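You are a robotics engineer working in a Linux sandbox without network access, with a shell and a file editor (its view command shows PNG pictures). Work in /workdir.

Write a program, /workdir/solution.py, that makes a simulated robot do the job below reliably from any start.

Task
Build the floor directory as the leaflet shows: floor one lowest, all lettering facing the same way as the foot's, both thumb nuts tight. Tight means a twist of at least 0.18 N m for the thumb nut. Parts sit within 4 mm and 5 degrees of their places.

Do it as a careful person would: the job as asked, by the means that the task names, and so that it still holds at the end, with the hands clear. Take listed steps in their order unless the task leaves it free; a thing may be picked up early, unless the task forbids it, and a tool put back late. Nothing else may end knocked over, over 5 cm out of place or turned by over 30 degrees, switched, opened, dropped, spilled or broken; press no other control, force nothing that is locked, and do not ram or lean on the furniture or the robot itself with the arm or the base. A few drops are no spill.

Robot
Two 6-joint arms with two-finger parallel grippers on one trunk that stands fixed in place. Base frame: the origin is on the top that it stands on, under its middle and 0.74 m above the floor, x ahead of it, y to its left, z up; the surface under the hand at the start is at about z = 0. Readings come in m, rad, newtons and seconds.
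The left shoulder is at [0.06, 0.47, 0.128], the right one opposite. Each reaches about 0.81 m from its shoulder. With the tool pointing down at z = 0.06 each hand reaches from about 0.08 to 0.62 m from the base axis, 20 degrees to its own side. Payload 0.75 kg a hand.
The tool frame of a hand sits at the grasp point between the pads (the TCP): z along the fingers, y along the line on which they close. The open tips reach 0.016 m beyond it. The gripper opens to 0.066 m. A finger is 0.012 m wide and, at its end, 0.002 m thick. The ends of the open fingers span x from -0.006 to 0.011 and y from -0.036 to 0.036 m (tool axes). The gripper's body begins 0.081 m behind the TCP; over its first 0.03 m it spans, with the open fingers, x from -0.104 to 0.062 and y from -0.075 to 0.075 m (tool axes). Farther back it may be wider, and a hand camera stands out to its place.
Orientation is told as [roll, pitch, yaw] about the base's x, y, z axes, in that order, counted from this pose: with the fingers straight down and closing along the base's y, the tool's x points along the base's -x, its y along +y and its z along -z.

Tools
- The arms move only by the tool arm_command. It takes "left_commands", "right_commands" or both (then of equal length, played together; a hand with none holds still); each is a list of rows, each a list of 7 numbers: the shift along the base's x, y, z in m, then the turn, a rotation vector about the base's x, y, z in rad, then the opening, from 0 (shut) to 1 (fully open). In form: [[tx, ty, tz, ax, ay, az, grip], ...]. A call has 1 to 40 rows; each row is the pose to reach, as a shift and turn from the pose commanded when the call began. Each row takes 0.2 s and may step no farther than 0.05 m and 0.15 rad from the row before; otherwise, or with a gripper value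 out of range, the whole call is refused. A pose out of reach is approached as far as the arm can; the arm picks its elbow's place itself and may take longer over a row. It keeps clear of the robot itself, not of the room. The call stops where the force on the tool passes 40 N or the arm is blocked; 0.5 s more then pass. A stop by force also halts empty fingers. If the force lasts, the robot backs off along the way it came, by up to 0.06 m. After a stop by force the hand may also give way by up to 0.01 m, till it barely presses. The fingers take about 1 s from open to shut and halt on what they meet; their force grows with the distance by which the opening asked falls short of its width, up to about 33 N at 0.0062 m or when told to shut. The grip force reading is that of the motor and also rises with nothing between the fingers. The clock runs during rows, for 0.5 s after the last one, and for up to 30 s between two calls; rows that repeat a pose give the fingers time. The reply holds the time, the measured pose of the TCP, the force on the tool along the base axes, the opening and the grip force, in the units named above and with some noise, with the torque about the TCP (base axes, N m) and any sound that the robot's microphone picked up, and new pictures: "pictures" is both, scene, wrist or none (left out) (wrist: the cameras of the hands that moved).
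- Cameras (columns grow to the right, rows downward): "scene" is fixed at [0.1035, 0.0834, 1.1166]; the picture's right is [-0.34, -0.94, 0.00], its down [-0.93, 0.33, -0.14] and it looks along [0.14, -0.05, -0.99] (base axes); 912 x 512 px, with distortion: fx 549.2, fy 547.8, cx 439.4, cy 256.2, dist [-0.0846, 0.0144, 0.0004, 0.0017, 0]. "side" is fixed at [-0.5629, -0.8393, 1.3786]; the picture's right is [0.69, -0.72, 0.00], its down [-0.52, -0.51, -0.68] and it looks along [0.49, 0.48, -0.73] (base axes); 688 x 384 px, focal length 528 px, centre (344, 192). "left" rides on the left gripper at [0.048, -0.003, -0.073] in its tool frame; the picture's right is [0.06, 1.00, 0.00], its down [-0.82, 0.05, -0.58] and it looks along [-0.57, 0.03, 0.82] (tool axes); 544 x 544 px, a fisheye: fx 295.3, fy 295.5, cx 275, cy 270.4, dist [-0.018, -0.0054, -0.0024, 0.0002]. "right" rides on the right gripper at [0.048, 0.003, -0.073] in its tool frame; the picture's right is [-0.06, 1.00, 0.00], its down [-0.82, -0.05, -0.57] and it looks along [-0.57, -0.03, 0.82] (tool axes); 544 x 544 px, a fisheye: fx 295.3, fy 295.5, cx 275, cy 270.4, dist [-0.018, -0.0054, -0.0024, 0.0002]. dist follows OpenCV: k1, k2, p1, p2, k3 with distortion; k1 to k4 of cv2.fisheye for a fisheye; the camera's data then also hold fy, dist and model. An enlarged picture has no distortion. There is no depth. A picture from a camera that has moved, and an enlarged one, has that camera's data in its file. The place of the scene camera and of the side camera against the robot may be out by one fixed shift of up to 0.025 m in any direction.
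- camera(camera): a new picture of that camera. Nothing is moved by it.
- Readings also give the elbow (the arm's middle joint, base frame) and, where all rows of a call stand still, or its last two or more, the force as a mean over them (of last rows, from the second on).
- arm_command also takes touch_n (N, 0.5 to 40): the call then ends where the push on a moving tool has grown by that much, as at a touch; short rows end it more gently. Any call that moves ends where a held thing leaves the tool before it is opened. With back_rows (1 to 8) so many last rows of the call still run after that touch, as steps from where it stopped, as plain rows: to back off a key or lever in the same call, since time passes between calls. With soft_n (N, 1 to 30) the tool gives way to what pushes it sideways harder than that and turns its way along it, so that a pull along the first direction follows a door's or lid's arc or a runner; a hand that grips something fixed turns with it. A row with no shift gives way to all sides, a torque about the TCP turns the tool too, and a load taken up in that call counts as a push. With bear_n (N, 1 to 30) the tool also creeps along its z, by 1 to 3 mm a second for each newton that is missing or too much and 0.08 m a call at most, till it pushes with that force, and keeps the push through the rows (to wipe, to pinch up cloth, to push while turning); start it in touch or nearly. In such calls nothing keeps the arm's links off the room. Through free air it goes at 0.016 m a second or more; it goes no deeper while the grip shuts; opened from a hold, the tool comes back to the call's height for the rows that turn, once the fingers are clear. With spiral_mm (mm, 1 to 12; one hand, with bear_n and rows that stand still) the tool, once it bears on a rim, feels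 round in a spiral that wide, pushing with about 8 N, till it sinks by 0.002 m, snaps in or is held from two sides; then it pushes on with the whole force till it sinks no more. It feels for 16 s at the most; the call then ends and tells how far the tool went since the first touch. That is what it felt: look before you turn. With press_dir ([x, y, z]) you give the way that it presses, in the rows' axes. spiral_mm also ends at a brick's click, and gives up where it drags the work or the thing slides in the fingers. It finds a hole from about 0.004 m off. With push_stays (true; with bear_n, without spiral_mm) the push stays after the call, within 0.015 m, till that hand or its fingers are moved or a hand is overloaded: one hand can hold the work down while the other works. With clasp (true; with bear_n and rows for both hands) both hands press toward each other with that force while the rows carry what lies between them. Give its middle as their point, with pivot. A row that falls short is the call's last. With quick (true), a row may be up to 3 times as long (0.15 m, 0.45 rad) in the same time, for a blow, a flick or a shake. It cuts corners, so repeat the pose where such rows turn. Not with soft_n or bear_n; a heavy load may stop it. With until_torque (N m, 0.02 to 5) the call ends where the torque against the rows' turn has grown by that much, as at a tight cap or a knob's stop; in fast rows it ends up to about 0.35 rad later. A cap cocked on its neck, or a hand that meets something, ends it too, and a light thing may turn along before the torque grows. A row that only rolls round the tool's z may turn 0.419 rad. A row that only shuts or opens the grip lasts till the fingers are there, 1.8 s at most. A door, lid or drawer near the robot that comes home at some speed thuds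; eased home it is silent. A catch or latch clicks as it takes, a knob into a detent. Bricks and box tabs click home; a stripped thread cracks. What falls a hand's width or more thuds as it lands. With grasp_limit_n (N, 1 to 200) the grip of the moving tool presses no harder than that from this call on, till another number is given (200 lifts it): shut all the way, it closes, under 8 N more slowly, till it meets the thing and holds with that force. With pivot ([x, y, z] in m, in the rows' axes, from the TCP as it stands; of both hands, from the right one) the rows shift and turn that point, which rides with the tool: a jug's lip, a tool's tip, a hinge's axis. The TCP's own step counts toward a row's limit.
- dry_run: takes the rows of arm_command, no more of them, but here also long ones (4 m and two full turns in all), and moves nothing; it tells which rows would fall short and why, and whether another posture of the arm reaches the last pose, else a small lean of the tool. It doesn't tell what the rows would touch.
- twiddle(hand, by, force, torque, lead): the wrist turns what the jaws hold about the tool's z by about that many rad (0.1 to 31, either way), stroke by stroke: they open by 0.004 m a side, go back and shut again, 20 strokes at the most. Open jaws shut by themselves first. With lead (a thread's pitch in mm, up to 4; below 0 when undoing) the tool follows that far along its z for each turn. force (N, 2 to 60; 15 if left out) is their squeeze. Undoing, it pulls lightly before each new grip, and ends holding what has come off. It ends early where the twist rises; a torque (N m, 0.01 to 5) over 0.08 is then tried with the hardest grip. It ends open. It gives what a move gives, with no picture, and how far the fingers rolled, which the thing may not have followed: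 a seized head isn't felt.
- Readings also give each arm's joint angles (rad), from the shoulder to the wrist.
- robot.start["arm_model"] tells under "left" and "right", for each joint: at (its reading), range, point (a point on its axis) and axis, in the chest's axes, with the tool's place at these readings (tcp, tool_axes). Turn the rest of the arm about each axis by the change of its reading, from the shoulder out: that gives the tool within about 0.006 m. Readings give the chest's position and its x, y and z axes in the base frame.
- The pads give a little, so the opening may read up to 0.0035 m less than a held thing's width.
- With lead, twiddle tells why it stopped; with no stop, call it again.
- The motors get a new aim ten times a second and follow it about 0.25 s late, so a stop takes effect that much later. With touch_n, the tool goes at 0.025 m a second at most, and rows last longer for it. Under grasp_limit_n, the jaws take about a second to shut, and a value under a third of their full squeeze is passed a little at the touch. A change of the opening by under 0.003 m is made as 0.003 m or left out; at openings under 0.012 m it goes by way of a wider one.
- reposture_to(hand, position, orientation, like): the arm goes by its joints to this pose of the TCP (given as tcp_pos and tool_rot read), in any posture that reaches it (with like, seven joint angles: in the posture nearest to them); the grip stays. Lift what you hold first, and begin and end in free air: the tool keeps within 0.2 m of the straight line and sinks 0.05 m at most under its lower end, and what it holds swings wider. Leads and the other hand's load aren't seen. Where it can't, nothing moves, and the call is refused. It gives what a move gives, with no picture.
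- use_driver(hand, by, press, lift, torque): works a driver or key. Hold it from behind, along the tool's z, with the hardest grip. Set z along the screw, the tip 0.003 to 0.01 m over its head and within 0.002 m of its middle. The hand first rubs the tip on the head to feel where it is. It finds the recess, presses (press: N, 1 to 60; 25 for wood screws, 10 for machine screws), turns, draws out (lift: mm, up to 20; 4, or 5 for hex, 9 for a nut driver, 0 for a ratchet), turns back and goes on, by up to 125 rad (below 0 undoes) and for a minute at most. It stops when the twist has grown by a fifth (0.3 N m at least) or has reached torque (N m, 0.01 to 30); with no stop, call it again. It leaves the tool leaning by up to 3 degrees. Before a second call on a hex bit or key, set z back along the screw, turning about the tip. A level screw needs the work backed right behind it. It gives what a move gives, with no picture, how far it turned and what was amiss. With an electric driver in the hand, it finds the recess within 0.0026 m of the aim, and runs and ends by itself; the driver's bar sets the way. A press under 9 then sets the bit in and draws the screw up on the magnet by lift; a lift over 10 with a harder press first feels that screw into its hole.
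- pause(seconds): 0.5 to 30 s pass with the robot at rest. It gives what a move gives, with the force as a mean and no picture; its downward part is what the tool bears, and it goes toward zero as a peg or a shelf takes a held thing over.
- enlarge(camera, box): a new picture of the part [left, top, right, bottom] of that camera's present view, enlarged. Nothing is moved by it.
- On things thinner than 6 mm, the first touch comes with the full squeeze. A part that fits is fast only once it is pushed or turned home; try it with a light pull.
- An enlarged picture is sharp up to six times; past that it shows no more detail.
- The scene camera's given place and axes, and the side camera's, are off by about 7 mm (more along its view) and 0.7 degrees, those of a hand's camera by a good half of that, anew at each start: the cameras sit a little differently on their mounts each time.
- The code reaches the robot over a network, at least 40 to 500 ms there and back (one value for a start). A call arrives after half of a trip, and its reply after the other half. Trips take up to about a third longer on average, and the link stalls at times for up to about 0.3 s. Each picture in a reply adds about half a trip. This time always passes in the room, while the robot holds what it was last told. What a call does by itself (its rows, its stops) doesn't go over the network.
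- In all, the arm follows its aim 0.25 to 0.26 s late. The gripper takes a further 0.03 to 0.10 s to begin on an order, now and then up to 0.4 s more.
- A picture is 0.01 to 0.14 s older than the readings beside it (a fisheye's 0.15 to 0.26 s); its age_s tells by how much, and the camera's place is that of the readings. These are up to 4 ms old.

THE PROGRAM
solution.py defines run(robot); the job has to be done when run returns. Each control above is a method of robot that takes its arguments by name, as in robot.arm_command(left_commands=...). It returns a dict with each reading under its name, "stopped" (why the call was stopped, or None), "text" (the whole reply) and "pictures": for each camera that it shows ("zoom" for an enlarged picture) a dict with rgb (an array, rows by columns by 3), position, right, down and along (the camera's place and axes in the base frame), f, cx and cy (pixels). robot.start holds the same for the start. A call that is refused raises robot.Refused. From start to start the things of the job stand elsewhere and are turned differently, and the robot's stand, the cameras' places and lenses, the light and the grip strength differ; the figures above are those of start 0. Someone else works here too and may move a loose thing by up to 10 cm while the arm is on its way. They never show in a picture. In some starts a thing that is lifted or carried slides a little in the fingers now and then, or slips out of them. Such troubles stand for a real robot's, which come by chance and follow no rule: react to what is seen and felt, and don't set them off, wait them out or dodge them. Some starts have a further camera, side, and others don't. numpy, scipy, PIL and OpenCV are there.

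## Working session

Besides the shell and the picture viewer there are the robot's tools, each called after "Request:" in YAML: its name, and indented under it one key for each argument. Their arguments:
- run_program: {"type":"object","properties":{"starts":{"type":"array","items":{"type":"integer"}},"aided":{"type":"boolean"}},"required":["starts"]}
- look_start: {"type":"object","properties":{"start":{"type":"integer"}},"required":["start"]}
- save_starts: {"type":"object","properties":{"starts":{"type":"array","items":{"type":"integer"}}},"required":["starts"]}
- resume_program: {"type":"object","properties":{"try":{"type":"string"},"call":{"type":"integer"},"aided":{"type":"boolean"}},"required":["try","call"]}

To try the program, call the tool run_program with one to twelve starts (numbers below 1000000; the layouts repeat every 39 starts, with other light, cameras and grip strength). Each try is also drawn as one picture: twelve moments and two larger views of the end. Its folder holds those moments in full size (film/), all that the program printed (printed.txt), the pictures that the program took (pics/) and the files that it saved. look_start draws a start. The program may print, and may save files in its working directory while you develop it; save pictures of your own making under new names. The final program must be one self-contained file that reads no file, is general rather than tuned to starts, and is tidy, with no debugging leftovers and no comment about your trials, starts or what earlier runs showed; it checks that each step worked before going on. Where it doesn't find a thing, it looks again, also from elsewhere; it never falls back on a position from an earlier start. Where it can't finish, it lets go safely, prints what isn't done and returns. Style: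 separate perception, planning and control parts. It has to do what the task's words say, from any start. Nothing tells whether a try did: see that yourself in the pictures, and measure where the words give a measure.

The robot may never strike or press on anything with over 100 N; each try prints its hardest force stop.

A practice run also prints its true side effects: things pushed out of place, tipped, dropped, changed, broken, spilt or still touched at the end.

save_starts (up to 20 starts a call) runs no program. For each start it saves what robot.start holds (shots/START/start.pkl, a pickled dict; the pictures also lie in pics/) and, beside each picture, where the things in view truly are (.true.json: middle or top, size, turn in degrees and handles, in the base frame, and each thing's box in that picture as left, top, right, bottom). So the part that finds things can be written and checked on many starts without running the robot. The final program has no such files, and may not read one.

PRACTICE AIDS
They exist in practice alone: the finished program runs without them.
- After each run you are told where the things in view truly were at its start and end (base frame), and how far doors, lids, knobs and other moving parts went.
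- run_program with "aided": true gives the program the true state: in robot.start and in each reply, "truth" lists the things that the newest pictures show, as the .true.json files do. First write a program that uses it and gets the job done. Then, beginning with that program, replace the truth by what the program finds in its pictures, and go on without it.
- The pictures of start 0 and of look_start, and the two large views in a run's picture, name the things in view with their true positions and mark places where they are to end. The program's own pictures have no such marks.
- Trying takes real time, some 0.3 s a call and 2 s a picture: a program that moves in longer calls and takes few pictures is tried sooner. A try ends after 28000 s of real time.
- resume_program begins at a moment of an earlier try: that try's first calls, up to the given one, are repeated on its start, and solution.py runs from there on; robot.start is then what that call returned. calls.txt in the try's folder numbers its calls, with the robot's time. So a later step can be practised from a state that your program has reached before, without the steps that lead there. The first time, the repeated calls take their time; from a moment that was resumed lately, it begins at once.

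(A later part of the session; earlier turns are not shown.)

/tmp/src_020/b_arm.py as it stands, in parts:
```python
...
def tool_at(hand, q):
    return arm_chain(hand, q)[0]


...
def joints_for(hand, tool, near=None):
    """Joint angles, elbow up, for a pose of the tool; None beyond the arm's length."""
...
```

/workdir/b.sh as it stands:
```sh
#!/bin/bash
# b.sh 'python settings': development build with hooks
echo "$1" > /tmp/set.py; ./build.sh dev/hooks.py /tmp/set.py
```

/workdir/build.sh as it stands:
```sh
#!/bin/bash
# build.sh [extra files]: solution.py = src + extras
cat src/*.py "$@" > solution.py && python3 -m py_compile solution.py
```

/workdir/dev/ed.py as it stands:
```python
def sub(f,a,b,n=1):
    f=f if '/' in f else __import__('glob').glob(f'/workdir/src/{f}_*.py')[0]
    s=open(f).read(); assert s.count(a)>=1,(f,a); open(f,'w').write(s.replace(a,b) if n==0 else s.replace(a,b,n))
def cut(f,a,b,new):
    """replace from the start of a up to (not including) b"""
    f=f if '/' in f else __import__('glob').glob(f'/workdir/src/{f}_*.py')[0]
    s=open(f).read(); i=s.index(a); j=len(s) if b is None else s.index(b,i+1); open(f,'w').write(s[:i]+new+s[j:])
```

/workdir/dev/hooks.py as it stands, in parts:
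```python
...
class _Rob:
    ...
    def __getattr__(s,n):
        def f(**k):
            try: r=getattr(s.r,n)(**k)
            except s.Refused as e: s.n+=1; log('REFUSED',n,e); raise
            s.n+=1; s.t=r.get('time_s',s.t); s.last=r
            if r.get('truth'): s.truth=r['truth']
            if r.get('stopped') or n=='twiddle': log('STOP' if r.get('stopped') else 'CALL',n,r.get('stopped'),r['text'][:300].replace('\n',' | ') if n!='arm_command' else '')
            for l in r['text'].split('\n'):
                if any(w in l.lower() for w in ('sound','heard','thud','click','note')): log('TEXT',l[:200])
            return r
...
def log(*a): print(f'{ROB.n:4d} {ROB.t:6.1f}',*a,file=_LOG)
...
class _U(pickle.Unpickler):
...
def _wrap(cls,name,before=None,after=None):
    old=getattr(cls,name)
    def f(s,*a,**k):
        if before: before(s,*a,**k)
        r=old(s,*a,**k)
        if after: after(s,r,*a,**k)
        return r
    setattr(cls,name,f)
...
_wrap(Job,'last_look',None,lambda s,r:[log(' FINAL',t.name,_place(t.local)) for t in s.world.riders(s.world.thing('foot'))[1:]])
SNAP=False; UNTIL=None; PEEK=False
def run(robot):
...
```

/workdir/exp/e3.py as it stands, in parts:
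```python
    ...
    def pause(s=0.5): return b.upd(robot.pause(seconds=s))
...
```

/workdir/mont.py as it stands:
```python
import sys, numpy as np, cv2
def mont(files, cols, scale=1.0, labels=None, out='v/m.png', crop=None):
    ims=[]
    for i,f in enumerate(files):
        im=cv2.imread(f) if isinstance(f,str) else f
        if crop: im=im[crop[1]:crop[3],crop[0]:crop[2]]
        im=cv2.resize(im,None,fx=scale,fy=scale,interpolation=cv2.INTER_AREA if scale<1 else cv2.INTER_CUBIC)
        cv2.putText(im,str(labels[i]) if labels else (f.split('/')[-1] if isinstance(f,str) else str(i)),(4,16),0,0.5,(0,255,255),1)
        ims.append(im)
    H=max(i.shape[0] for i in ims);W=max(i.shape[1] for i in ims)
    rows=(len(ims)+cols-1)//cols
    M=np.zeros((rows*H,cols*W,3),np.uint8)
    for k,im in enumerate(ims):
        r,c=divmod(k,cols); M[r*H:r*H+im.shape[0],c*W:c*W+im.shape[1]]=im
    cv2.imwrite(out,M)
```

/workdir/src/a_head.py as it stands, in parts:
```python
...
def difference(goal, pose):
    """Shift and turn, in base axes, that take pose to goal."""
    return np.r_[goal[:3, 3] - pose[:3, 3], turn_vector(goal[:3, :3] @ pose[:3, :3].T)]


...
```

```bash
cd /workdir; for s in 100 106 108 109 111; do echo "=== $s"; grep -E "TROUBLE|RECOVER|WITHDRAW|CATCHUP.*True|RELOCATE|REORIENT|SLOTS_OFF|LOSE|STOP|TEXT|STEP" runs/022_start$s/log.txt | cut -c1-170 | head -42; done
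```

```text
=== 100
   0    0.0 STEP cameras
  16   21.7 STEP survey
  25   47.9 STEP inspection
  31   61.9  REORIENT first post
  31   61.9 STEP first post
  31   61.9 CLOSE_ON right first post pad[  0.   0. 196.] z[0.0, 0.0, -1.0] x[-1.0, 0.0, 0.0]
  65  115.4 STEP second post
  65  115.4 CLOSE_ON right second post pad[  0.   0. 196.] z[-0.5, 0.0, -0.87] x[0.9, 0.0, -0.5]
 101  169.2 STEP red
 101  169.2 CLOSE_ON left red pad[-86.   0.  14.] z[0.67, 0.0, -0.74] x[0.7, -0.0, 0.7]
 111  190.8 CLOSE_ON right red pad[ 8.6  0.  14. ] z[-0.21, 0.0, -0.98] x[1.0, 0.0, -0.2]
 145  245.9   CATCHUP red True
 145  245.9 WITHDRAW
 173  290.3 STEP orange
 173  290.3 CLOSE_ON right orange pad[86.  0. 14.] z[-0.5, 0.0, -0.87] x[0.9, 0.0, -0.5]
 183  308.8 CLOSE_ON left orange pad[-86.   0.  14.] z[0.67, 0.0, -0.74] x[0.7, -0.0, 0.7]
 194  327.6 CLOSE_ON right orange pad[-8.6  0.  14. ] z[-0.34, 0.0, -0.94] x[0.9, 0.0, -0.3]
 224  375.7   CATCHUP orange True
 229  383.1   CATCHUP foot True
 229  383.1 WITHDRAW
 233  392.6   CATCHUP foot True
 258  434.0 STEP yellow
 258  434.0 CLOSE_ON left yellow pad[-86.   0.  14.] z[0.67, 0.0, -0.74] x[0.7, -0.0, 0.7]
 269  456.6 CLOSE_ON right yellow pad[-8.6  0.  14. ] z[-0.34, 0.0, -0.94] x[0.9, 0.0, -0.3]
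 301  507.3 WITHDRAW
 326  548.2 STEP green
 326  548.2 CLOSE_ON left green pad[-86.   0.  14.] z[0.5, 0.0, -0.87] x[0.9, -0.0, 0.5]
 336  566.8 TROUBLE the green is not where it should be ['fetch', 'bring', 'pick', 'close_on']
 336  566.8 RECOVER ['green']
 345  584.9 RECOVERED
 345  584.9 CLOSE_ON left green pad[-86.   0.  14.] z[0.5, 0.0, -0.87] x[0.9, -0.0, 0.5]
 356  606.7 TROUBLE the green is not where it should be ['fetch', 'bring', 'pick', 'close_on']
 356  606.7 RECOVER ['green']
 365  622.2 RECOVERED
 365  622.2 CLOSE_ON left green pad[-86.   0.  14.] z[0.5, 0.0, -0.87] x[0.9, -0.0, 0.5]
 376  644.6 TROUBLE the green is not where it should be ['fetch', 'bring', 'pick', 'close_on']
 376  644.6 RECOVER ['green']
 385  660.2 RECOVERED
 385  660.2 CLOSE_ON left green pad[-86.   0.  14.] z[0.5, 0.0, -0.87] x[0.9, -0.0, 0.5]
 396  682.4 TROUBLE the green is not where it should be ['fetch', 'bring', 'pick', 'close_on']
 396  682.4 RECOVER ['green']
 405  697.9 RECOVERED
=== 106
   0    0.0 STEP cameras
  16   19.6 STEP survey
  25   49.3 STEP inspection
  31   62.5  REORIENT first post
  31   62.5 STEP first post
  31   62.5 CLOSE_ON right first post pad[  0.   0. 196.] z[0.0, 0.0, -1.0] x[1.0, -0.0, 0.0]
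  67  113.7 STEP second post
  67  113.7 CLOSE_ON right second post pad[  0.   0. 196.] z[-0.5, 0.0, -0.87] x[0.9, 0.0, -0.5]
 103  171.3 STEP red
 103  171.3 CLOSE_ON left red pad[-86.   0.  14.] z[0.67, 0.0, -0.74] x[0.7, -0.0, 0.7]
 114  192.5 CLOSE_ON right red pad[ 8.6  0.  14. ] z[-0.21, 0.0, -0.98] x[1.0, 0.0, -0.2]
 151  248.6 STEP orange
 151  248.6 CLOSE_ON left orange pad[-86.   0.  14.] z[0.67, 0.0, -0.74] x[0.7, -0.0, 0.7]
 163  269.3 CLOSE_ON right orange pad[-8.6  0.  14. ] z[-0.34, 0.0, -0.94] x[0.9, 0.0, -0.3]
 174  281.8  RELOCATE scene second nut True [ 549.2 -343.5   -0. ] [-0. -0.  0.]
 202  328.2 WITHDRAW
 229  372.5   CATCHUP orange True
 232  376.9 STEP yellow
 232  376.9 CLOSE_ON left yellow pad[-86.   0.  14.] z[0.67, 0.0, -0.74] x[0.7, -0.0, 0.7]
 242  395.1 TROUBLE the yellow is not where it should be ['fetch', 'bring', 'pick', 'close_on']
 242  395.1 RECOVER ['yellow']
 251  413.1 RECOVERED
 251  413.1 CLOSE_ON left yellow pad[-86.   0.  14.] z[0.67, 0.0, -0.74] x[0.7, -0.0, 0.7]
 262  432.3 TROUBLE the yellow is not where it should be ['fetch', 'bring', 'pick', 'close_on']
 262  432.3 RECOVER ['yellow']
 273  450.4  RELOCATE left yellow False [339.3 216.9   6.4] [   0.8   -1.1 -100.3]
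 277  460.4 RECOVERED
 277  460.4 CLOSE_ON left yellow pad[-86.   0.  14.] z[0.67, 0.0, -0.74] x[0.7, -0.0, 0.7]
 288  480.1 TROUBLE the yellow is not where it should be ['fetch', 'bring', 'pick', 'close_on']
 288  480.1 RECOVER ['yellow']
 291  483.4  RELOCATE scene holder False [ 326.9 -345.1    0.1] [  0.   -0.1 -53. ]
 311  522.8  RELOCATE left yellow False [343.6 216.3   6.6] [   0.8   -1.1 -100.3]
 315  532.8 RECOVERED
 315  532.8 CLOSE_ON left yellow pad[-86.   0.  14.] z[0.67, 0.0, -0.74] x[0.7, -0.0, 0.7]
 326  554.2 TROUBLE the yellow is not where it should be ['fetch', 'bring', 'pick', 'close_on']
 326  554.2 RECOVER ['yellow']
 333  566.3  RELOCATE scene yellow False [343.3 215.    6.6] [   0.9   -1.1 -100.3]
 337  576.3 RECOVERED
 337  576.3 CLOSE_ON left yellow pad[-86.   0.  14.] z[0.67, 0.0, -0.74] x[0.7, -0.0, 0.7]
 348  595.5 TROUBLE the yellow is not where it should be ['fetch', 'bring', 'pick', 'close_on']
 348  595.5 RECOVER ['yellow']
 357  610.5 RECOVERED
=== 108
   0    0.0 STEP cameras
  16   19.9 STEP survey
  25   45.4 STEP inspection
  31   58.3  REORIENT first post
  31   58.3 STEP first post
  31   58.3 CLOSE_ON right first post pad[  0.   0. 196.] z[0.0, 0.0, -1.0] x[1.0, -0.0, 0.0]
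  41   70.6  RELOCATE scene second nut False [ 412.5 -380.     0. ] [0. 0. 0.]
  64  104.0 STEP second post
  64  104.0 CLOSE_ON right second post pad[  0.   0. 196.] z[-0.26, 0.0, -0.97] x[1.0, 0.0, -0.3]
 101  159.2 STEP red
 101  159.2 CLOSE_ON left red pad[-86.   0.  14.] z[0.67, 0.0, -0.74] x[0.7, -0.0, 0.7]
 113  181.6 CLOSE_ON right red pad[ 8.6  0.  14. ] z[-0.21, 0.0, -0.98] x[1.0, 0.0, -0.2]
 144  229.5   CATCHUP red True
 144  229.5 WITHDRAW
 171  272.3 STEP orange
 171  272.3 CLOSE_ON right orange pad[51.6  0.  14. ] z[-0.34, 0.0, -0.94] x[0.9, 0.0, -0.3]
 174  281.5   CATCHUP rack True
 182  294.8 CLOSE_ON left orange pad[-86.   0.  14.] z[0.67, 0.0, -0.74] x[0.7, -0.0, 0.7]
 194  317.2 CLOSE_ON right orange pad[-8.6  0.  14. ] z[-0.34, 0.0, -0.94] x[0.9, 0.0, -0.3]
 225  366.6 WITHDRAW
 248  402.4 WITHDRAW
 274  445.7 STEP yellow
 274  445.7 CLOSE_ON left yellow pad[-86.   0.  14.] z[0.67, 0.0, -0.74] x[0.7, -0.0, 0.7]
 285  468.0 CLOSE_ON right yellow pad[-8.6  0.  14. ] z[-0.34, 0.0, -0.94] x[0.9, 0.0, -0.3]
 296  480.5   CATCHUP rack True
 316  513.8   CATCHUP yellow True
 319  518.4 STEP green
 319  518.4 CLOSE_ON right green pad[51.6  0.  14. ] z[-0.34, 0.0, -0.94] x[-0.9, 0.0, 0.3]
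 331  544.3 CLOSE_ON left green pad[-86.    2.3  13. ] z[0.34, -0.94, 0.0] x[-0.9, -0.3, 0.0]
 341  559.6 TROUBLE the green is not where it should be ['fetch', 'bring', 'hand_over', 'close_on']
 341  559.6 RECOVER ['green']
 348  572.4 RECOVERED
 349  580.6 CLOSE_ON left green pad[-86.    2.3  13. ] z[0.34, -0.94, 0.0] x[-0.9, -0.3, 0.0]
 359  596.1 TROUBLE the green is not where it should be ['fetch', 'bring', 'hand_over', 'close_on']
 359  596.1 RECOVER ['green']
 366  608.8 RECOVERED
 367  617.2 CLOSE_ON left green pad[-86.    2.3  13. ] z[0.34, -0.94, 0.0] x[-0.9, -0.3, 0.0]
 377  633.3 TROUBLE the green is not where it should be ['fetch', 'bring', 'hand_over', 'close_on']
 377  633.3 RECOVER ['green']
 384  645.8 RECOVERED
 385  653.4 CLOSE_ON left green pad[-86.    2.3  13. ] z[0.34, -0.94, 0.0] x[-0.9, -0.3, 0.0]
 395  669.3 TROUBLE the green is not where it should be ['fetch', 'bring', 'hand_over', 'close_on']
=== 109
   0    0.0 STEP cameras
  16   22.3 STEP survey
  25   48.6 STEP inspection
  31   61.8  REORIENT first post
  31   61.8 STEP first post
  31   61.8 CLOSE_ON right first post pad[  0.   0. 196.] z[0.0, 0.0, -1.0] x[1.0, -0.0, 0.0]
  66  117.5 STEP second post
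  66  117.5 CLOSE_ON right second post pad[  0.   0. 196.] z[-0.5, 0.0, -0.87] x[0.9, 0.0, -0.5]
 102  183.3 STEP red
 102  183.3 CLOSE_ON left red pad[-86.   0.  14.] z[0.67, 0.0, -0.74] x[0.7, -0.0, 0.7]
 113  207.4 CLOSE_ON right red pad[ 8.6  0.  14. ] z[-0.21, 0.0, -0.98] x[1.0, 0.0, -0.2]
 154  277.3 STEP orange
 154  277.3 CLOSE_ON left orange pad[-86.   0.  14.] z[0.67, 0.0, -0.74] x[0.7, -0.0, 0.7]
 165  299.7 CLOSE_ON right orange pad[-8.6  0.  14. ] z[-0.34, 0.0, -0.94] x[0.9, 0.0, -0.3]
 204  364.4 STEP yellow
 204  364.4 CLOSE_ON left yellow pad[-86.   0.  14.] z[0.67, 0.0, -0.74] x[0.7, -0.0, 0.7]
 216  388.4 CLOSE_ON right yellow pad[-8.6  0.  14. ] z[-0.34, 0.0, -0.94] x[0.9, 0.0, -0.3]
 254  451.6 STEP green
 254  451.6 CLOSE_ON left green pad[-86.   0.  14.] z[0.67, 0.0, -0.74] x[0.7, -0.0, 0.7]
 265  473.8 CLOSE_ON right green pad[-8.6  0.  14. ] z[-0.34, 0.0, -0.94] x[0.9, 0.0, -0.3]
 304  537.1 STEP blue
 304  537.1 CLOSE_ON left blue pad[-86.   0.  14.] z[0.67, 0.0, -0.74] x[0.7, -0.0, 0.7]
 316  560.3 CLOSE_ON right blue pad[ 8.6  0.  14. ] z[0.0, 0.0, -1.0] x[-1.0, 0.0, 0.0]
 353  623.7 STEP purple
 353  623.7 CLOSE_ON left purple pad[-51.6   0.   14. ] z[0.34, 0.0, -0.94] x[0.9, -0.0, 0.3]
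 356  632.0   CATCHUP rack True
 389  693.6 WITHDRAW
 409  729.3 WITHDRAW
 409  729.3 TROUBLE out of the left arm's reach ['fit', 'work', 'withdraw', 'slide', 'line', 'joints_at']
 409  729.3 RECOVER []
 415  744.4  RELOCATE scene foot True [341.1 -10.3   0. ] [  -0.1    0.1 -105.6]
 415  744.4 RECOVERED
 440  797.1   CATCHUP foot True
 440  797.1 WITHDRAW
 440  797.1 TROUBLE out of the left arm's reach ['fit', 'work', 'withdraw', 'slide', 'line', 'joints_at']
 440  797.1 RECOVER []
 446  812.6 RECOVERED
 451  823.7 TROUBLE the purple is not where it should be ['run', 'work', 'persist', 'fit', 'work', 'measure']
 451  823.7 RECOVER ['purple']
 452  827.5  LOSE purple [338.1 -17.6 266.4] [  23.5  -31.  -104.1]
 453  828.6 TEXT heard: thud
 459  840.2  RELOCATE scene purple True [177.9 174.6   3. ] [ -31.4 -109.1  109.1]
=== 111
   0    0.0 STEP cameras
  16   26.1 STEP survey
  34   85.6 STEP inspection
  40  106.0 TROUBLE the holder is not where it should be ['_run_module_as_main', '_run_code', '<module>', 'run', 'work', 'persist', 'inspect']
  40  106.0 RECOVER ['holder']
  47  119.4  RELOCATE scene holder True [ 235.7 -422.5    0. ] [  0.    0.  -77.9]
  49  129.0 RECOVERED
  55  147.6 TROUBLE the holder is not where it should be ['_run_module_as_main', '_run_code', '<module>', 'run', 'work', 'persist', 'inspect']
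  55  147.6 RECOVER ['holder']
  62  160.9  RELOCATE scene holder False [ 231.3 -423.9    0.2] [ -0.   -0.1 -83. ]
  64  171.6  RELOCATE right holder False [ 231.3 -423.9    0.2] [ -0.   -0.1 -83. ]
  68  184.0 RECOVERED
  74  201.4  REORIENT first post
  74  201.4 STEP first post
  74  201.4 CLOSE_ON right first post pad[  0.   0. 196.] z[0.0, 0.0, -1.0] x[1.0, -0.0, 0.0]
 107  264.4 STEP second post
 107  264.4 CLOSE_ON right second post pad[  0.   0. 196.] z[-0.26, 0.0, -0.97] x[1.0, 0.0, -0.3]
 110  274.0 TROUBLE the second post is not where it should be ['fetch', 'bring', 'pick', 'close_on']
 110  274.0 RECOVER ['second post']
 113  279.1  RELOCATE scene holder True [ 232.4 -426.6    0. ] [ -0.    0.1 -80.8]
 117  293.4  RELOCATE scene holder True [ 232.4 -427.3    0. ] [ -0.    0.1 -81.2]
 117  293.4  RELOCATE scene second post True [ 373. -536.   10.] [-60.9 -74.3 -60.9]
 121  315.5  RELOCATE right second post False [ 373. -536.   10.] [-60.9 -74.3 -60.9]
 123  330.4  RELOCATE left second post True [ 453.8 -340.1   10. ] [110.5 -29.5 110.5]
 127  346.1  RELOCATE right second post True [ -22. -281.   10.] [106.8 -34.5 106.8]
 131  362.4  RELOCATE right second post False [ -22. -281.   10.] [106.8 -34.5 106.8]
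 133  373.0  RELOCATE right second post True [ 466.  -353.2   10. ] [-67.5  70.4  67.5]
 135  384.3 RECOVERED
 135  384.3 TROUBLE no way to pick up the second post ['work', 'persist', 'fit', 'fetch', 'bring', 'pick']
 135  384.3 RECOVER []
 141  401.8 RECOVERED
 141  401.8 TROUBLE no way to pick up the second post ['work', 'persist', 'fit', 'fetch', 'bring', 'pick']
 141  401.8 RECOVER []
 147  412.5 RECOVERED
 147  412.5 TROUBLE no way to pick up the second post ['work', 'persist', 'fit', 'fetch', 'bring', 'pick']
 147  412.5 RECOVER []
 153  423.4 RECOVERED
 153  423.4 TROUBLE no way to pick up the second post ['work', 'persist', 'fit', 'fetch', 'bring', 'pick']
 153  423.4 RECOVER []
 159  434.4 RECOVERED
 159  434.4 TROUBLE no way to pick up the second post ['work', 'persist', 'fit', 'fetch', 'bring', 'pick']
```

```bash
cd /workdir; awk '$1>=326 && $1<=337' runs/022_start100/log.txt | cut -c1-200; echo; awk '$1>=232 && $1<=243' runs/022_start106/log.txt | cut -c1-200; echo; awk '$1>=319 && $1<=342' runs/022_start108/log.txt | cut -c1-200; ls runs/022_start100 | head -30; sed -n 326,338p runs/022_start100/calls.txt | cut -c1-200
```

```text
 326  548.2   fit left  foot        n= 92 m=0.87 |x|=1.5 [-0.2 -1.1 -0.6] [-0.1  0.1 -0. ]
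 326  548.2   fit left  yellow      n= 86 m=0.74 |x|=1.0 [ 0.  -0.4 -0.5] [ 0.8  0.  -0. ]
 326  548.2   fit left  foot        n=480 m=0.81 |x|=1.6 [ 0.4 -0.4  0. ] [ 0.2  0.1 -0.1]
 326  548.2   fit left  foot        n=483 m=0.81 |x|=0.7 [ 0.7 -0.5  0. ] [ 0.1  0.  -0.2]
 326  548.2   CATCHUP foot False
 326  548.2 CHECKPOINT after yellow real 1011
 326  548.2 STEP green
 326  548.2 CLOSE_ON left green pad[-86.   0.  14.] z[0.5, 0.0, -0.87] x[0.9, -0.0, 0.5]
 327  555.1  travel left [211.3 366.5  81.8] err [-1.8  0.8 -0.7]
 328  555.1   fit left  rack        n=946 m=0.91 |x|=1.2 [ 0.1 -0.1  0.4] [ 0.  -0.1  0.3]
 328  555.1   fit left  green       n=133 m=0.98 |x|=0.3 [-0.1 -0.   0.1] [-0.2 -0.   0.1]
 330  557.1   fit left  rack        n=923 m=0.91 |x|=0.5 [0.1 0.  0.1] [ 0.  -0.   0.1]
 330  557.1   fit left  green       n=101 m=0.99 |x|=0.3 [-0.1  0.1  0.1] [-0. -0.  0.]
 336  566.8 TROUBLE the green is not where it should be ['fetch', 'bring', 'pick', 'close_on']
 336  566.8 RECOVER ['green']
 336  566.8 CHECKPOINT trouble real 1033

 232  376.9   fit left  foot        n=101 m=0.80 |x|=1.5 [-0.5 -1.2 -0.6] [-0.1  0.1 -0. ]
 232  376.9   fit left  orange      n= 76 m=0.68 |x|=1.1 [ 0.1 -0.5 -0.6] [ 0.9  0.  -0. ]
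 232  376.9   fit left  foot        n=450 m=0.79 |x|=2.2 [ 0.7 -0.4 -0.8] [ 0.2  0.1 -0.1]
 232  376.9   fit left  foot        n=449 m=0.79 |x|=0.9 [-0.  -1.8 -0.4] [0.2 0.1 0.1]
 232  376.9   CATCHUP foot False
 232  376.9 CHECKPOINT after orange real 734
 232  376.9 STEP yellow
 232  376.9 CLOSE_ON left yellow pad[-86.   0.  14.] z[0.67, 0.0, -0.74] x[0.7, -0.0, 0.7]
 233  383.5  travel left [364.  367.   83.2] err [ -0.1 -15.3 -12.1]
 234  383.5   fit left  rack        n=1088 m=0.90 |x|=1.8 [-0.1 -1.4  0.4] [-0.1 -0.   0.2]
 234  383.5   fit left  yellow      n=123 m=1.00 |x|=0.4 [ 0.2 -0.1 -0. ] [-0.2  0.   0.1]
 236  386.1   fit left  rack        n=1091 m=0.87 |x|=1.0 [-0.2 -0.4  0. ] [-0.   0.   0.1]
 236  386.1   fit left  yellow      n=100 m=0.98 |x|=0.3 [0.1 0.  0. ] [0.1 0.  0. ]
 242  395.1 TROUBLE the yellow is not where it should be ['fetch', 'bring', 'pick', 'close_on']
 242  395.1 RECOVER ['yellow']
 242  395.1 CHECKPOINT trouble real 762

 319  518.4   fit left  foot        n= 48 m=0.94 |x|=0.3 [ 0.1 -0.2  0.2] [-0. -0. -0.]
 319  518.4   fit left  yellow      n= 85 m=0.94 |x|=1.1 [ 0.1 -0.1 -0.5] [ 1.  -0.1  0.1]
 319  518.4 CHECKPOINT after yellow real 968
 319  518.4 STEP green
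 319  518.4 CLOSE_ON right green pad[51.6  0.  14. ] z[-0.34, 0.0, -0.94] x[-0.9, 0.0, 0.3]
 320  524.6  travel left [352.7 556.4 323.9] err [-12.7   3.6  -3.9]
 322  531.6  travel right [189.1 110.7  82.1] err [-0.6  0.2  4.5]
 323  531.6   fit right rack        n=944 m=0.93 |x|=1.1 [-0.1  1.2 -0.1] [ 0.2  0.  -0. ]
 323  531.6   fit right green       n=169 m=0.99 |x|=0.4 [ 0.  -0.1  0.1] [-0.1  0.   0.1]
 325  534.0   fit right rack        n=812 m=0.91 |x|=1.1 [0.1 0.4 0.2] [ 0.2  0.1 -0. ]
 325  534.0   fit right green       n=205 m=0.98 |x|=1.0 [0.1 0.  0.1] [0.6 0.  0.1]
 328  538.5  held pad[49.8  0.  14.4] z[-0.34, 0.0, -0.94] x[-0.9, 0.0, 0.3] gap 4.8
 330  540.5   fit right green       n=211 m=0.99 |x|=1.3 [-0.5  0.2  1.7] [-1.1  1.6 -0.4]
 331  544.3  travel right [243.4  22.2 309.5] err [ 1.9  1.1 -1. ]
 331  544.3 CLOSE_ON left green pad[-86.    2.3  13. ] z[0.34, -0.94, 0.0] x[-0.9, -0.3, 0.0]
 332  548.1  travel left [166.7 173.3 361.6] err [  0.1   5.9 -10.2]
 333  548.1   fit left  green       n=101 m=0.95 |x|=0.6 [ 0.2 -0.4 -1. ] [-0.1 -1.4  0.1]
 335  550.1   fit left  green       n=111 m=0.95 |x|=0.5 [-0.2 -0.2 -0.1] [ 0.1 -0.   0.1]
 341  559.6 TROUBLE the green is not where it should be ['fetch', 'bring', 'hand_over', 'close_on']
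 341  559.6 RECOVER ['green']
 341  559.6 CHECKPOINT trouble real 1029
calls.txt
ck_0016_21.7.pkl
ck_0025_47.9.pkl
ck_0031_61.9.pkl
ck_0040_78.2.pkl
ck_0065_115.4.pkl
ck_0074_128.9.pkl
ck_0101_169.2.pkl
ck_0120_203.2.pkl
ck_0173_290.3.pkl
ck_0203_339.4.pkl
ck_0258_434.0.pkl
ck_0279_469.6.pkl
ck_0326_548.2.pkl
ck_0336_566.8.pkl
ck_0356_606.7.pkl
ck_0376_644.6.pkl
ck_0396_682.4.pkl
ck_0416_719.5.pkl
film
film.png
log.txt
o_0018.jpg
o_0020.jpg
o_0022.jpg
o_0024.jpg
o_0025.jpg
o_0027.jpg
o_0029.jpg
o_0031.jpg
326 548.4 s camera
327 555.1 s arm_command
328 555.3 s camera
329 557.1 s arm_command
330 557.2 s camera
331 558.8 s arm_command
332 560.1 s arm_command
333 561.8 s arm_command
334 562.9 s arm_command
335 565.0 s arm_command
336 566.8 s arm_command
337 568.4 s pause
338 570.1 s pause
```

```bash
cd /workdir; python3 -c "
from mont import mont
mont(['runs/022_start100/o_0328.jpg','runs/022_start100/o_0330.jpg','runs/022_start106/o_0234.jpg','runs/022_start106/o_0236.jpg','runs/022_start108/o_0333.jpg','runs/022_start108/o_0335.jpg'],3,1.0,None,'v/a.png')"; grep -h " held" runs/022_start*/log.txt | awk '{print $NF}' | sort -n | uniq -c | tr '\n' ' '; for s in 100 101 102 106 108; do echo; echo $s; grep -h " held" runs/022_start$s/log.txt | awk '{print $NF}' | tr '\n' ' '; done
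```

```text
      1 4.6      67 4.8      15 4.9      18 5.0       1 6.2       1 6.4       1 7.2       2 19.4       8 19.5      12 19.6       1 19.7       2 24.0       1 24.1       2 24.4       1 24.6       1 24.7       3 24.8       2 25.0       3 25.1       3 25.2       1 25.3       1 25.4       2 25.5       4 25.6       1 25.7       2 25.8 
100
19.7 19.4 4.9 4.9 4.9 4.9 4.9 4.9 4.9 
101
19.6 19.6 4.9 4.9 4.9 4.9 4.9 4.9 4.9 25.2 24.7 24.6 4.9 
102
19.5 19.5 5.0 24.8 5.0 5.0 5.0 5.0 5.0 5.0 5.0 5.0 25.1 24.4 24.1 5.0 
106
19.5 19.5 4.8 4.8 4.6 4.8 
108
19.6 19.6 6.4 5.0 4.8 7.2 5.0 6.2 4.8 4.8 
```

View /workdir/v/a.png

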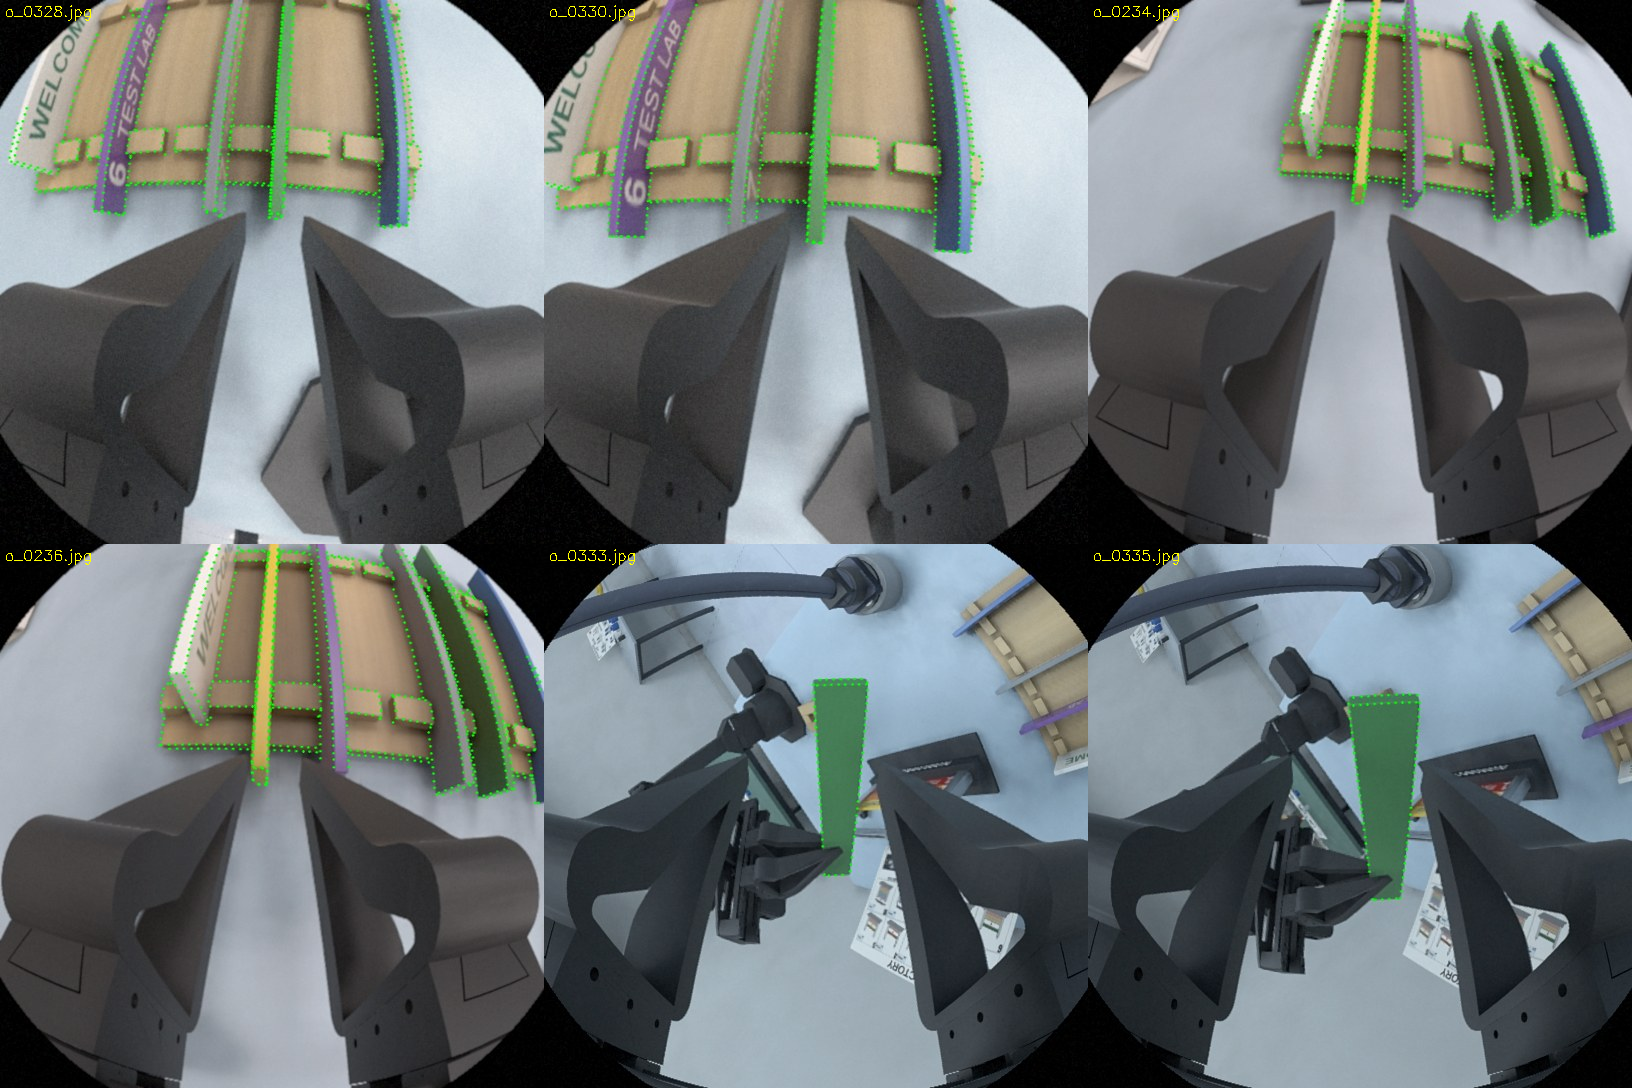

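```bash
cd /workdir; cat > solution.py <<'E'
def run(robot):
    r=robot.start
    print(r['time_s'],r['left_finger_gap'],r['left_grip_force'],r['left_ft_force'])
    for k in range(4):
        r=robot.pause(seconds=0.5); print(r['time_s'],r['left_finger_gap'],r['left_grip_force'],r['left_ft_force'])
    robot.camera(camera='left')
E
python3 - <<'E'
import re
for s in (100,106,108):
    L=open(f'/workdir/runs/022_start{s}/log.txt').read().split('\n')
    C={int(l.split()[0]):float(l.split()[1]) for l in open(f'/workdir/runs/022_start{s}/calls.txt') if l[0].isdigit() or l.strip()[:1].isdigit()}
    for l in L:
        if ' held ' in l: n=int(l.split()[0]); print(s,n,round(C[n]-C[n-1],2),l.split()[-1],end=' | ')
        if 'TROUBLE' in l: n=int(l.split()[0])-2; print(s,n,round(C[n]-C[n-1],2),'T',end=' | ')
    print()
E
```

```text
100 38 1.3 19.7 | 100 72 1.3 19.4 | 100 108 1.1 4.9 | 100 118 1.1 4.9 | 100 180 1.1 4.9 | 100 191 1.1 4.9 | 100 201 1.3 4.9 | 100 266 1.1 4.9 | 100 277 1.1 4.9 | 100 334 1.1 T | 100 354 1.1 T | 100 374 1.3 T | 100 394 1.2 T | 100 414 1.1 T | 100 434 1.1 T | 
106 38 1.2 19.5 | 106 75 1.2 19.5 | 106 111 1.0 4.8 | 106 121 1.0 4.8 | 106 160 1.0 4.6 | 106 171 1.0 4.8 | 106 240 1.0 T | 106 260 1.0 T | 106 286 1.4 T | 106 324 1.4 T | 106 346 1.0 T | 106 366 1.3 T | 
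108 38 1.2 19.6 | 108 72 1.2 19.6 | 108 110 1.0 6.4 | 108 120 1.0 5.0 | 108 179 1.0 4.8 | 108 190 0.9 7.2 | 108 201 1.0 5.0 | 108 282 1.0 6.2 | 108 293 1.0 4.8 | 108 328 1.0 4.8 | 108 339 1.4 T | 108 357 1.4 T | 108 375 1.4 T | 108 393 1.3 T | 108 411 1.4 T | 108 429 1.4 T | 
```

Request:
resume_program:
  try: "runs/022_start100"
  call: 334

```text
start 100: the program ran to its end; ended at 568 s after 5 calls; force stops 0; side effects: none; picture: runs/023_start100/film.png
truly, at the start (base frame, m): grooved post middle [0.311, -0.322, 0.123], turned 151.0 degrees; grooved post middle [0.278, -0.383, 0.123], turned -119.0 degrees; top rail middle [0.532, -0.335, 0.01], turned 123.0 degrees; floor slat middle [0.305, 0.268, 0.019], turned -72.0 degrees; floor slat middle [0.22, 0.24, 0.019], turned -72.0 degrees; floor slat middle [0.362, 0.287, 0.019], turned -72.0 degrees; floor slat middle [0.248, 0.25, 0.019], turned -72.0 degrees; floor slat middle [0.191, 0.231, 0.019], turned -72.0 degrees; floor slat middle [0.334, 0.277, 0.019], turned -72.0 degrees; floor slat middle [0.277, 0.259, 0.019], turned -72.0 degrees; welcome plate middle [0.391, 0.296, 0.029], turned -72.0 degrees; thumb nut middle [0.253, -0.239, 0.009], turned 89.0 degrees; thumb nut middle [0.419, -0.067, 0.009], turned 10.0 degrees; sign foot middle [0.33, -0.07, 0.018], turned -90.0 degrees; slat holder middle [0.291, 0.264, 0.007], turned -72.0 degrees; leaflet middle [0.601, 0.029, 0.133], turned -85.0 degrees
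truly, at the end (base frame, m): grooved post middle [0.33, -0.178, 0.125], turned 90.0 degrees; grooved post middle [0.33, 0.038, 0.125], turned -90.0 degrees; top rail middle [0.532, -0.335, 0.01], turned 123.0 degrees; floor slat middle [0.33, -0.07, 0.049], turned -90.0 degrees; floor slat middle [0.33, -0.069, 0.075], turned -90.0 degrees; floor slat middle [0.33, -0.071, 0.101], turned -90.0 degrees; floor slat middle [0.248, 0.25, 0.019], turned -72.0 degrees; floor slat middle [0.191, 0.231, 0.019], turned -72.0 degrees; floor slat middle [0.333, 0.278, 0.019], turned -72.0 degrees; floor slat middle [0.276, 0.259, 0.019], turned -72.0 degrees; welcome plate middle [0.39, 0.296, 0.029], turned -72.0 degrees; thumb nut middle [0.253, -0.239, 0.009], turned 89.0 degrees; thumb nut middle [0.419, -0.067, 0.009], turned 10.0 degrees; slat holder middle [0.291, 0.264, 0.007], turned -72.0 degrees; sign foot middle [0.33, -0.07, 0.018], turned -90.0 degrees; leaflet middle [0.601, 0.029, 0.133], turned -85.0 degrees
562.9 0.0 25.7 [-2.7, -1.0, 5.9]
564.1 0.0 26.0 [-3.2, -0.5, 4.7]
565.2 0.0 25.4 [-3.3, -1.1, 4.8]
566.4 0.0 25.7 [-3.5, 0.0, 3.3]
567.6 0.0 25.9 [-3.4, 1.0, 3.5]
```

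```bash
cd /workdir; ls runs/023_start100 runs/023_start100/pics | tail -20; sed -n 1,3p runs/023_start100/calls.txt; tail -12 runs/023_start100/calls.txt
```

```text
runs/023_start100:
calls.txt
film
film.png
pics
printed.txt
solution.py

runs/023_start100/pics:
383_left.json
383_left.png
1 0.9 s reposture_to
2 4.4 s arm_command
3 5.9 s arm_command
328 555.3 s camera
329 557.1 s arm_command
330 557.2 s camera
331 558.8 s arm_command
332 560.1 s arm_command
333 561.8 s arm_command
334 562.9 s arm_command
335 564.1 s pause
336 565.2 s pause
337 566.4 s pause
338 567.6 s pause
339 567.8 s camera
```

```bash
cd /workdir; python3 -c "
from mont import mont
mont(['runs/023_start100/pics/383_left.png','runs/022_start100/o_0330.jpg'],2,1.6,None,'v/a.png')"
```

```text
(no output)
```

View /workdir/v/a.png

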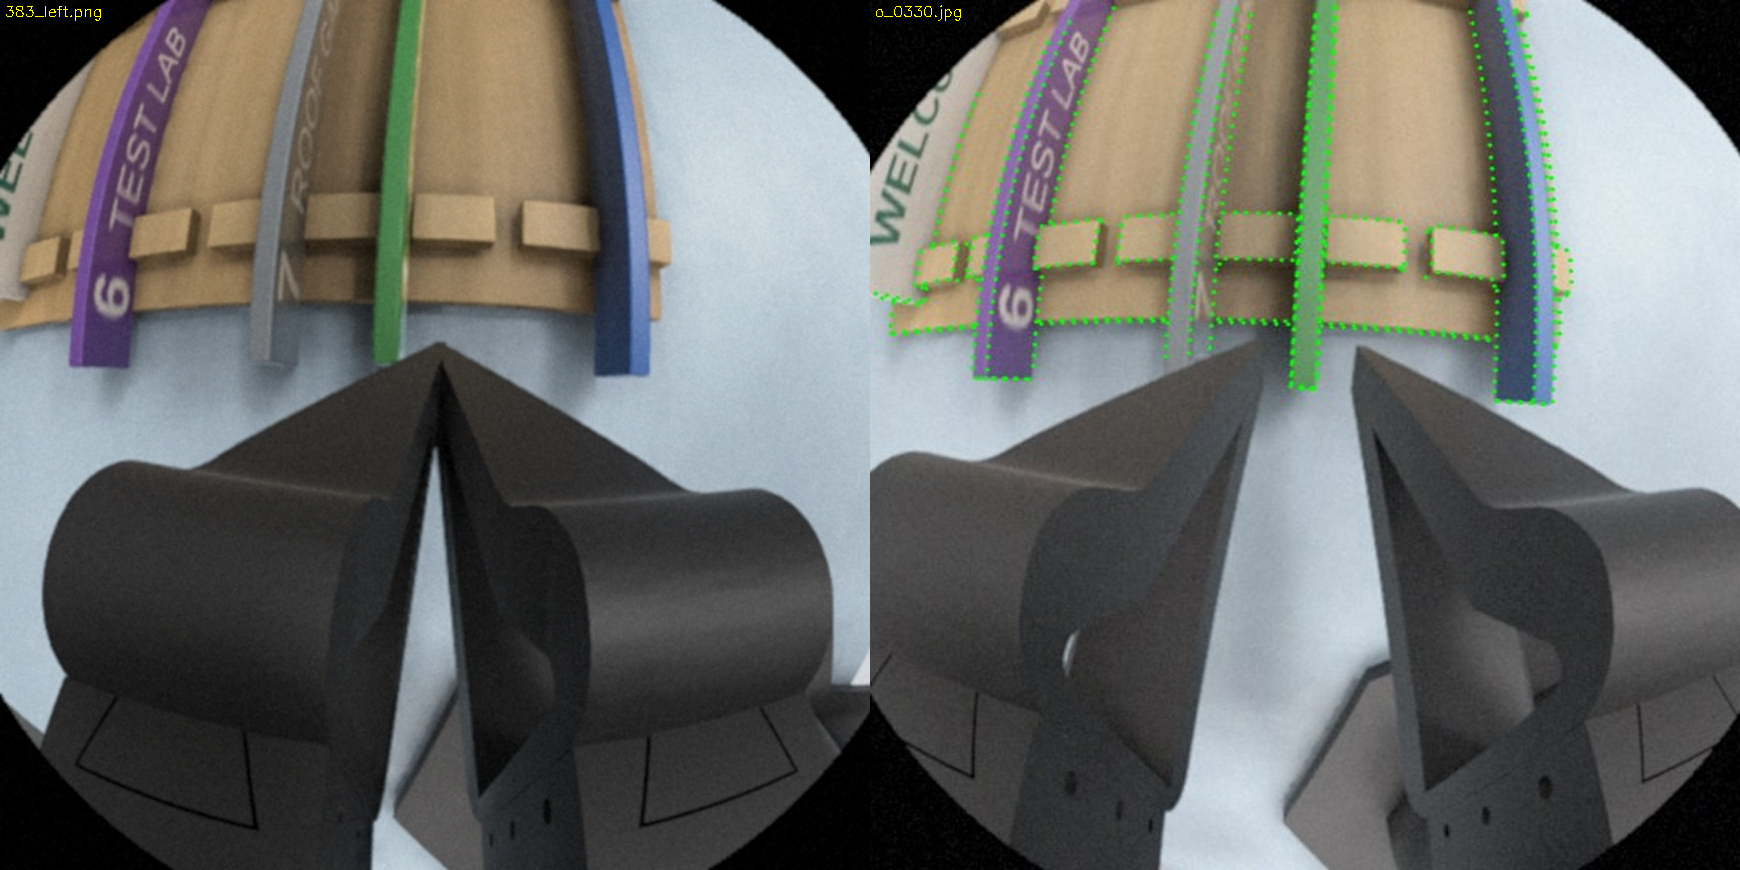

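```bash
cd /workdir; grep -h "travel left" runs/022_start100/log.txt | cut -c1-100 | head -40 | tail -22; grep -h "travel left" runs/022_start106/log.txt | cut -c1-100 | head -24 | tail -14
PYTHONPATH=dev python3 - <<'E'
from ed import *
sub('dev/hooks.py',"""                if any(w in l.lower() for w in ('sound','heard','thud','click','note')): log('TEXT',l[:200])""","""                if n in('arm_command','pause','reposture_to') and (VERBOSE or not l.startswith(('time_s','left_','right_','chest'))): log('TEXT',l[:250])""")
sub('dev/hooks.py',"SNAP=False;","""_wrap(Arm,'follow',None,lambda s,r,p,*a,**k:LEADS and log('  follow',s.hand,'err',difference(tool_at(s.hand,p[-1]),s.tool.pose)[:3]*1e3,'q',np.round(p[-1],2).tolist(),'dq',(p[-1]-s.limb.joints)*1e3,'aim-read',(joints_for(s.hand,s.aim,s.limb.read)-s.limb.read)*1e3,'side',s.side,'bias',s.bias.ravel()*1e3))
VERBOSE=False; LEADS=False; STOPAT=None
SNAP=False;""")
sub('dev/hooks.py',"""        def f(**k):
            try: r=""","""        def f(**k):
            if STOPAT and s.n>=STOPAT: raise RuntimeError('STOPAT')
            try: r=""")
E
./b.sh 'LEADS=True; STOPAT=336'
```

```text
 237  400.4  travel left [205.1  60.4 328.2] err [ 0.3 -1.1  1.5]
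 259  441.2  travel left [322.3 416.7  73.9] err [-1.7 -0.2 -1.9]
 269  456.6  travel left [201.1 125.3 222.6] err [-1.3 -1.2  0.6]
 282  478.3  travel left [205.7  60.  330.1] err [ 0.5  0.3 -0.5]
 290  488.6  travel left [335.6 128.9 279.3] err [ 0.  -0.3  0.2]
 309  521.2  travel left [205.3  61.2 331.7] err [ 0.7 -1.  -2. ]
 327  555.1  travel left [211.3 366.5  81.8] err [-1.8  0.8 -0.7]
 340  575.1  travel left [337.8 582.1 347.8] err [  2.2 -22.1 -27.8]
 344  584.9  travel left [217.4 340.  185.7] err [ 14.  -10.4 -31. ]
 347  592.8  travel left [200.5 384.2 111.4] err [  9.2 -16.9 -30.2]
 360  615.1  travel left [339.1 578.2 345.9] err [  0.9 -18.2 -25.9]
 364  622.2  travel left [217.5 339.7 184.3] err [ 14.  -10.2 -29.6]
 367  630.2  travel left [197.5 383.1 110.4] err [ 12.  -15.9 -29.2]
 380  653.0  travel left [342.3 572.8 344.3] err [ -2.3 -12.8 -24.3]
 384  660.2  travel left [218.3 338.7 180.9] err [ 13.   -9.4 -26.2]
 387  668.3  travel left [195.4 381.  108.9] err [ 14.3 -13.9 -27.7]
 400  690.8  travel left [342.5 572.7 341.2] err [ -2.5 -12.7 -21.2]
 404  697.9  travel left [218.  339.8 180.6] err [ 13.3 -10.5 -25.8]
 407  705.8  travel left [195.9 381.6 109.4] err [ 13.7 -14.6 -28.1]
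 420  728.0  travel left [342.7 572.9 340.6] err [ -2.7 -12.9 -20.6]
 424  735.0  travel left [217.1 340.1 180.9] err [ 14.1 -10.8 -26.1]
 427  742.9  travel left [195.9 381.1 109.6] err [ 13.7 -14.  -28.3]
 153  255.9  travel left [219.9 379.1  71.7] err [-2.4 -0.2 -0.9]
 163  269.3  travel left [197.8 143.1 244.2] err [  1.4 -10.7 -13.6]
 176  291.0  travel left [205.   75.3 336.4] err [ 8.8 -6.9 -7. ]
 185  302.4  travel left [350.8 155.2 283.7] err [ -7.6 -18.4  -4.4]
 213  347.9  travel left [206.1  78.7 345.2] err [  7.4 -10.3 -15.5]
 233  383.5  travel left [364.  367.   83.2] err [ -0.1 -15.3 -12.1]
 246  402.8  travel left [350.7 577.7 331.9] err [-10.7 -17.7 -11.9]
 250  413.1  travel left [364.2 302.9 155.3] err [-0.3 -6.9 -0.9]
 253  420.6  travel left [363.4 363.9  81.6] err [ -0.4 -12.2 -10.3]
 266  439.8  travel left [353.  574.2 331.8] err [-13.  -14.2 -11.8]
 270  447.1  travel left [363.3 303.5 154.1] err [-0.1 -7.5  0.5]
 272  450.4  travel left [370.4 321.  273.9] err [ -3.5 -12.3 -14.1]
 276  460.4  travel left [348.1 242.2 255.7] err [-2.1 -9.1 -6.8]
 279  467.8  travel left [365.3 360.8  78.6] err [ 1.5 -9.5 -7.1]
```

Request:
resume_program:
  try: "runs/022_start100"
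  call: 326

```text
start 100: the program ran to its end; ended at 568 s after 10 calls; force stops 0; side effects: none; picture: runs/024_start100/film.png
truly, at the start (base frame, m): grooved post middle [0.311, -0.322, 0.123], turned 151.0 degrees; grooved post middle [0.278, -0.383, 0.123], turned -119.0 degrees; top rail middle [0.532, -0.335, 0.01], turned 123.0 degrees; floor slat middle [0.305, 0.268, 0.019], turned -72.0 degrees; floor slat middle [0.22, 0.24, 0.019], turned -72.0 degrees; floor slat middle [0.362, 0.287, 0.019], turned -72.0 degrees; floor slat middle [0.248, 0.25, 0.019], turned -72.0 degrees; floor slat middle [0.191, 0.231, 0.019], turned -72.0 degrees; floor slat middle [0.334, 0.277, 0.019], turned -72.0 degrees; floor slat middle [0.277, 0.259, 0.019], turned -72.0 degrees; welcome plate middle [0.391, 0.296, 0.029], turned -72.0 degrees; thumb nut middle [0.253, -0.239, 0.009], turned 89.0 degrees; thumb nut middle [0.419, -0.067, 0.009], turned 10.0 degrees; sign foot middle [0.33, -0.07, 0.018], turned -90.0 degrees; slat holder middle [0.291, 0.264, 0.007], turned -72.0 degrees; leaflet middle [0.601, 0.029, 0.133], turned -85.0 degrees
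truly, at the end (base frame, m): grooved post middle [0.33, -0.178, 0.125], turned 90.0 degrees; grooved post middle [0.33, 0.038, 0.125], turned -90.0 degrees; top rail middle [0.532, -0.335, 0.01], turned 123.0 degrees; floor slat middle [0.33, -0.07, 0.049], turned -90.0 degrees; floor slat middle [0.33, -0.069, 0.075], turned -90.0 degrees; floor slat middle [0.33, -0.071, 0.101], turned -90.0 degrees; floor slat middle [0.248, 0.25, 0.019], turned -72.0 degrees; floor slat middle [0.191, 0.231, 0.019], turned -72.0 degrees; floor slat middle [0.333, 0.278, 0.019], turned -72.0 degrees; floor slat middle [0.276, 0.259, 0.019], turned -72.0 degrees; welcome plate middle [0.39, 0.296, 0.029], turned -72.0 degrees; thumb nut middle [0.253, -0.239, 0.009], turned 89.0 degrees; thumb nut middle [0.419, -0.067, 0.009], turned 10.0 degrees; slat holder middle [0.291, 0.264, 0.007], turned -72.0 degrees; sign foot middle [0.33, -0.07, 0.018], turned -90.0 degrees; leaflet middle [0.601, 0.029, 0.133], turned -85.0 degrees
recover the green is not where it should be 336; FAILED RuntimeError('STOPAT')
done ['yellow'] 336 568
```

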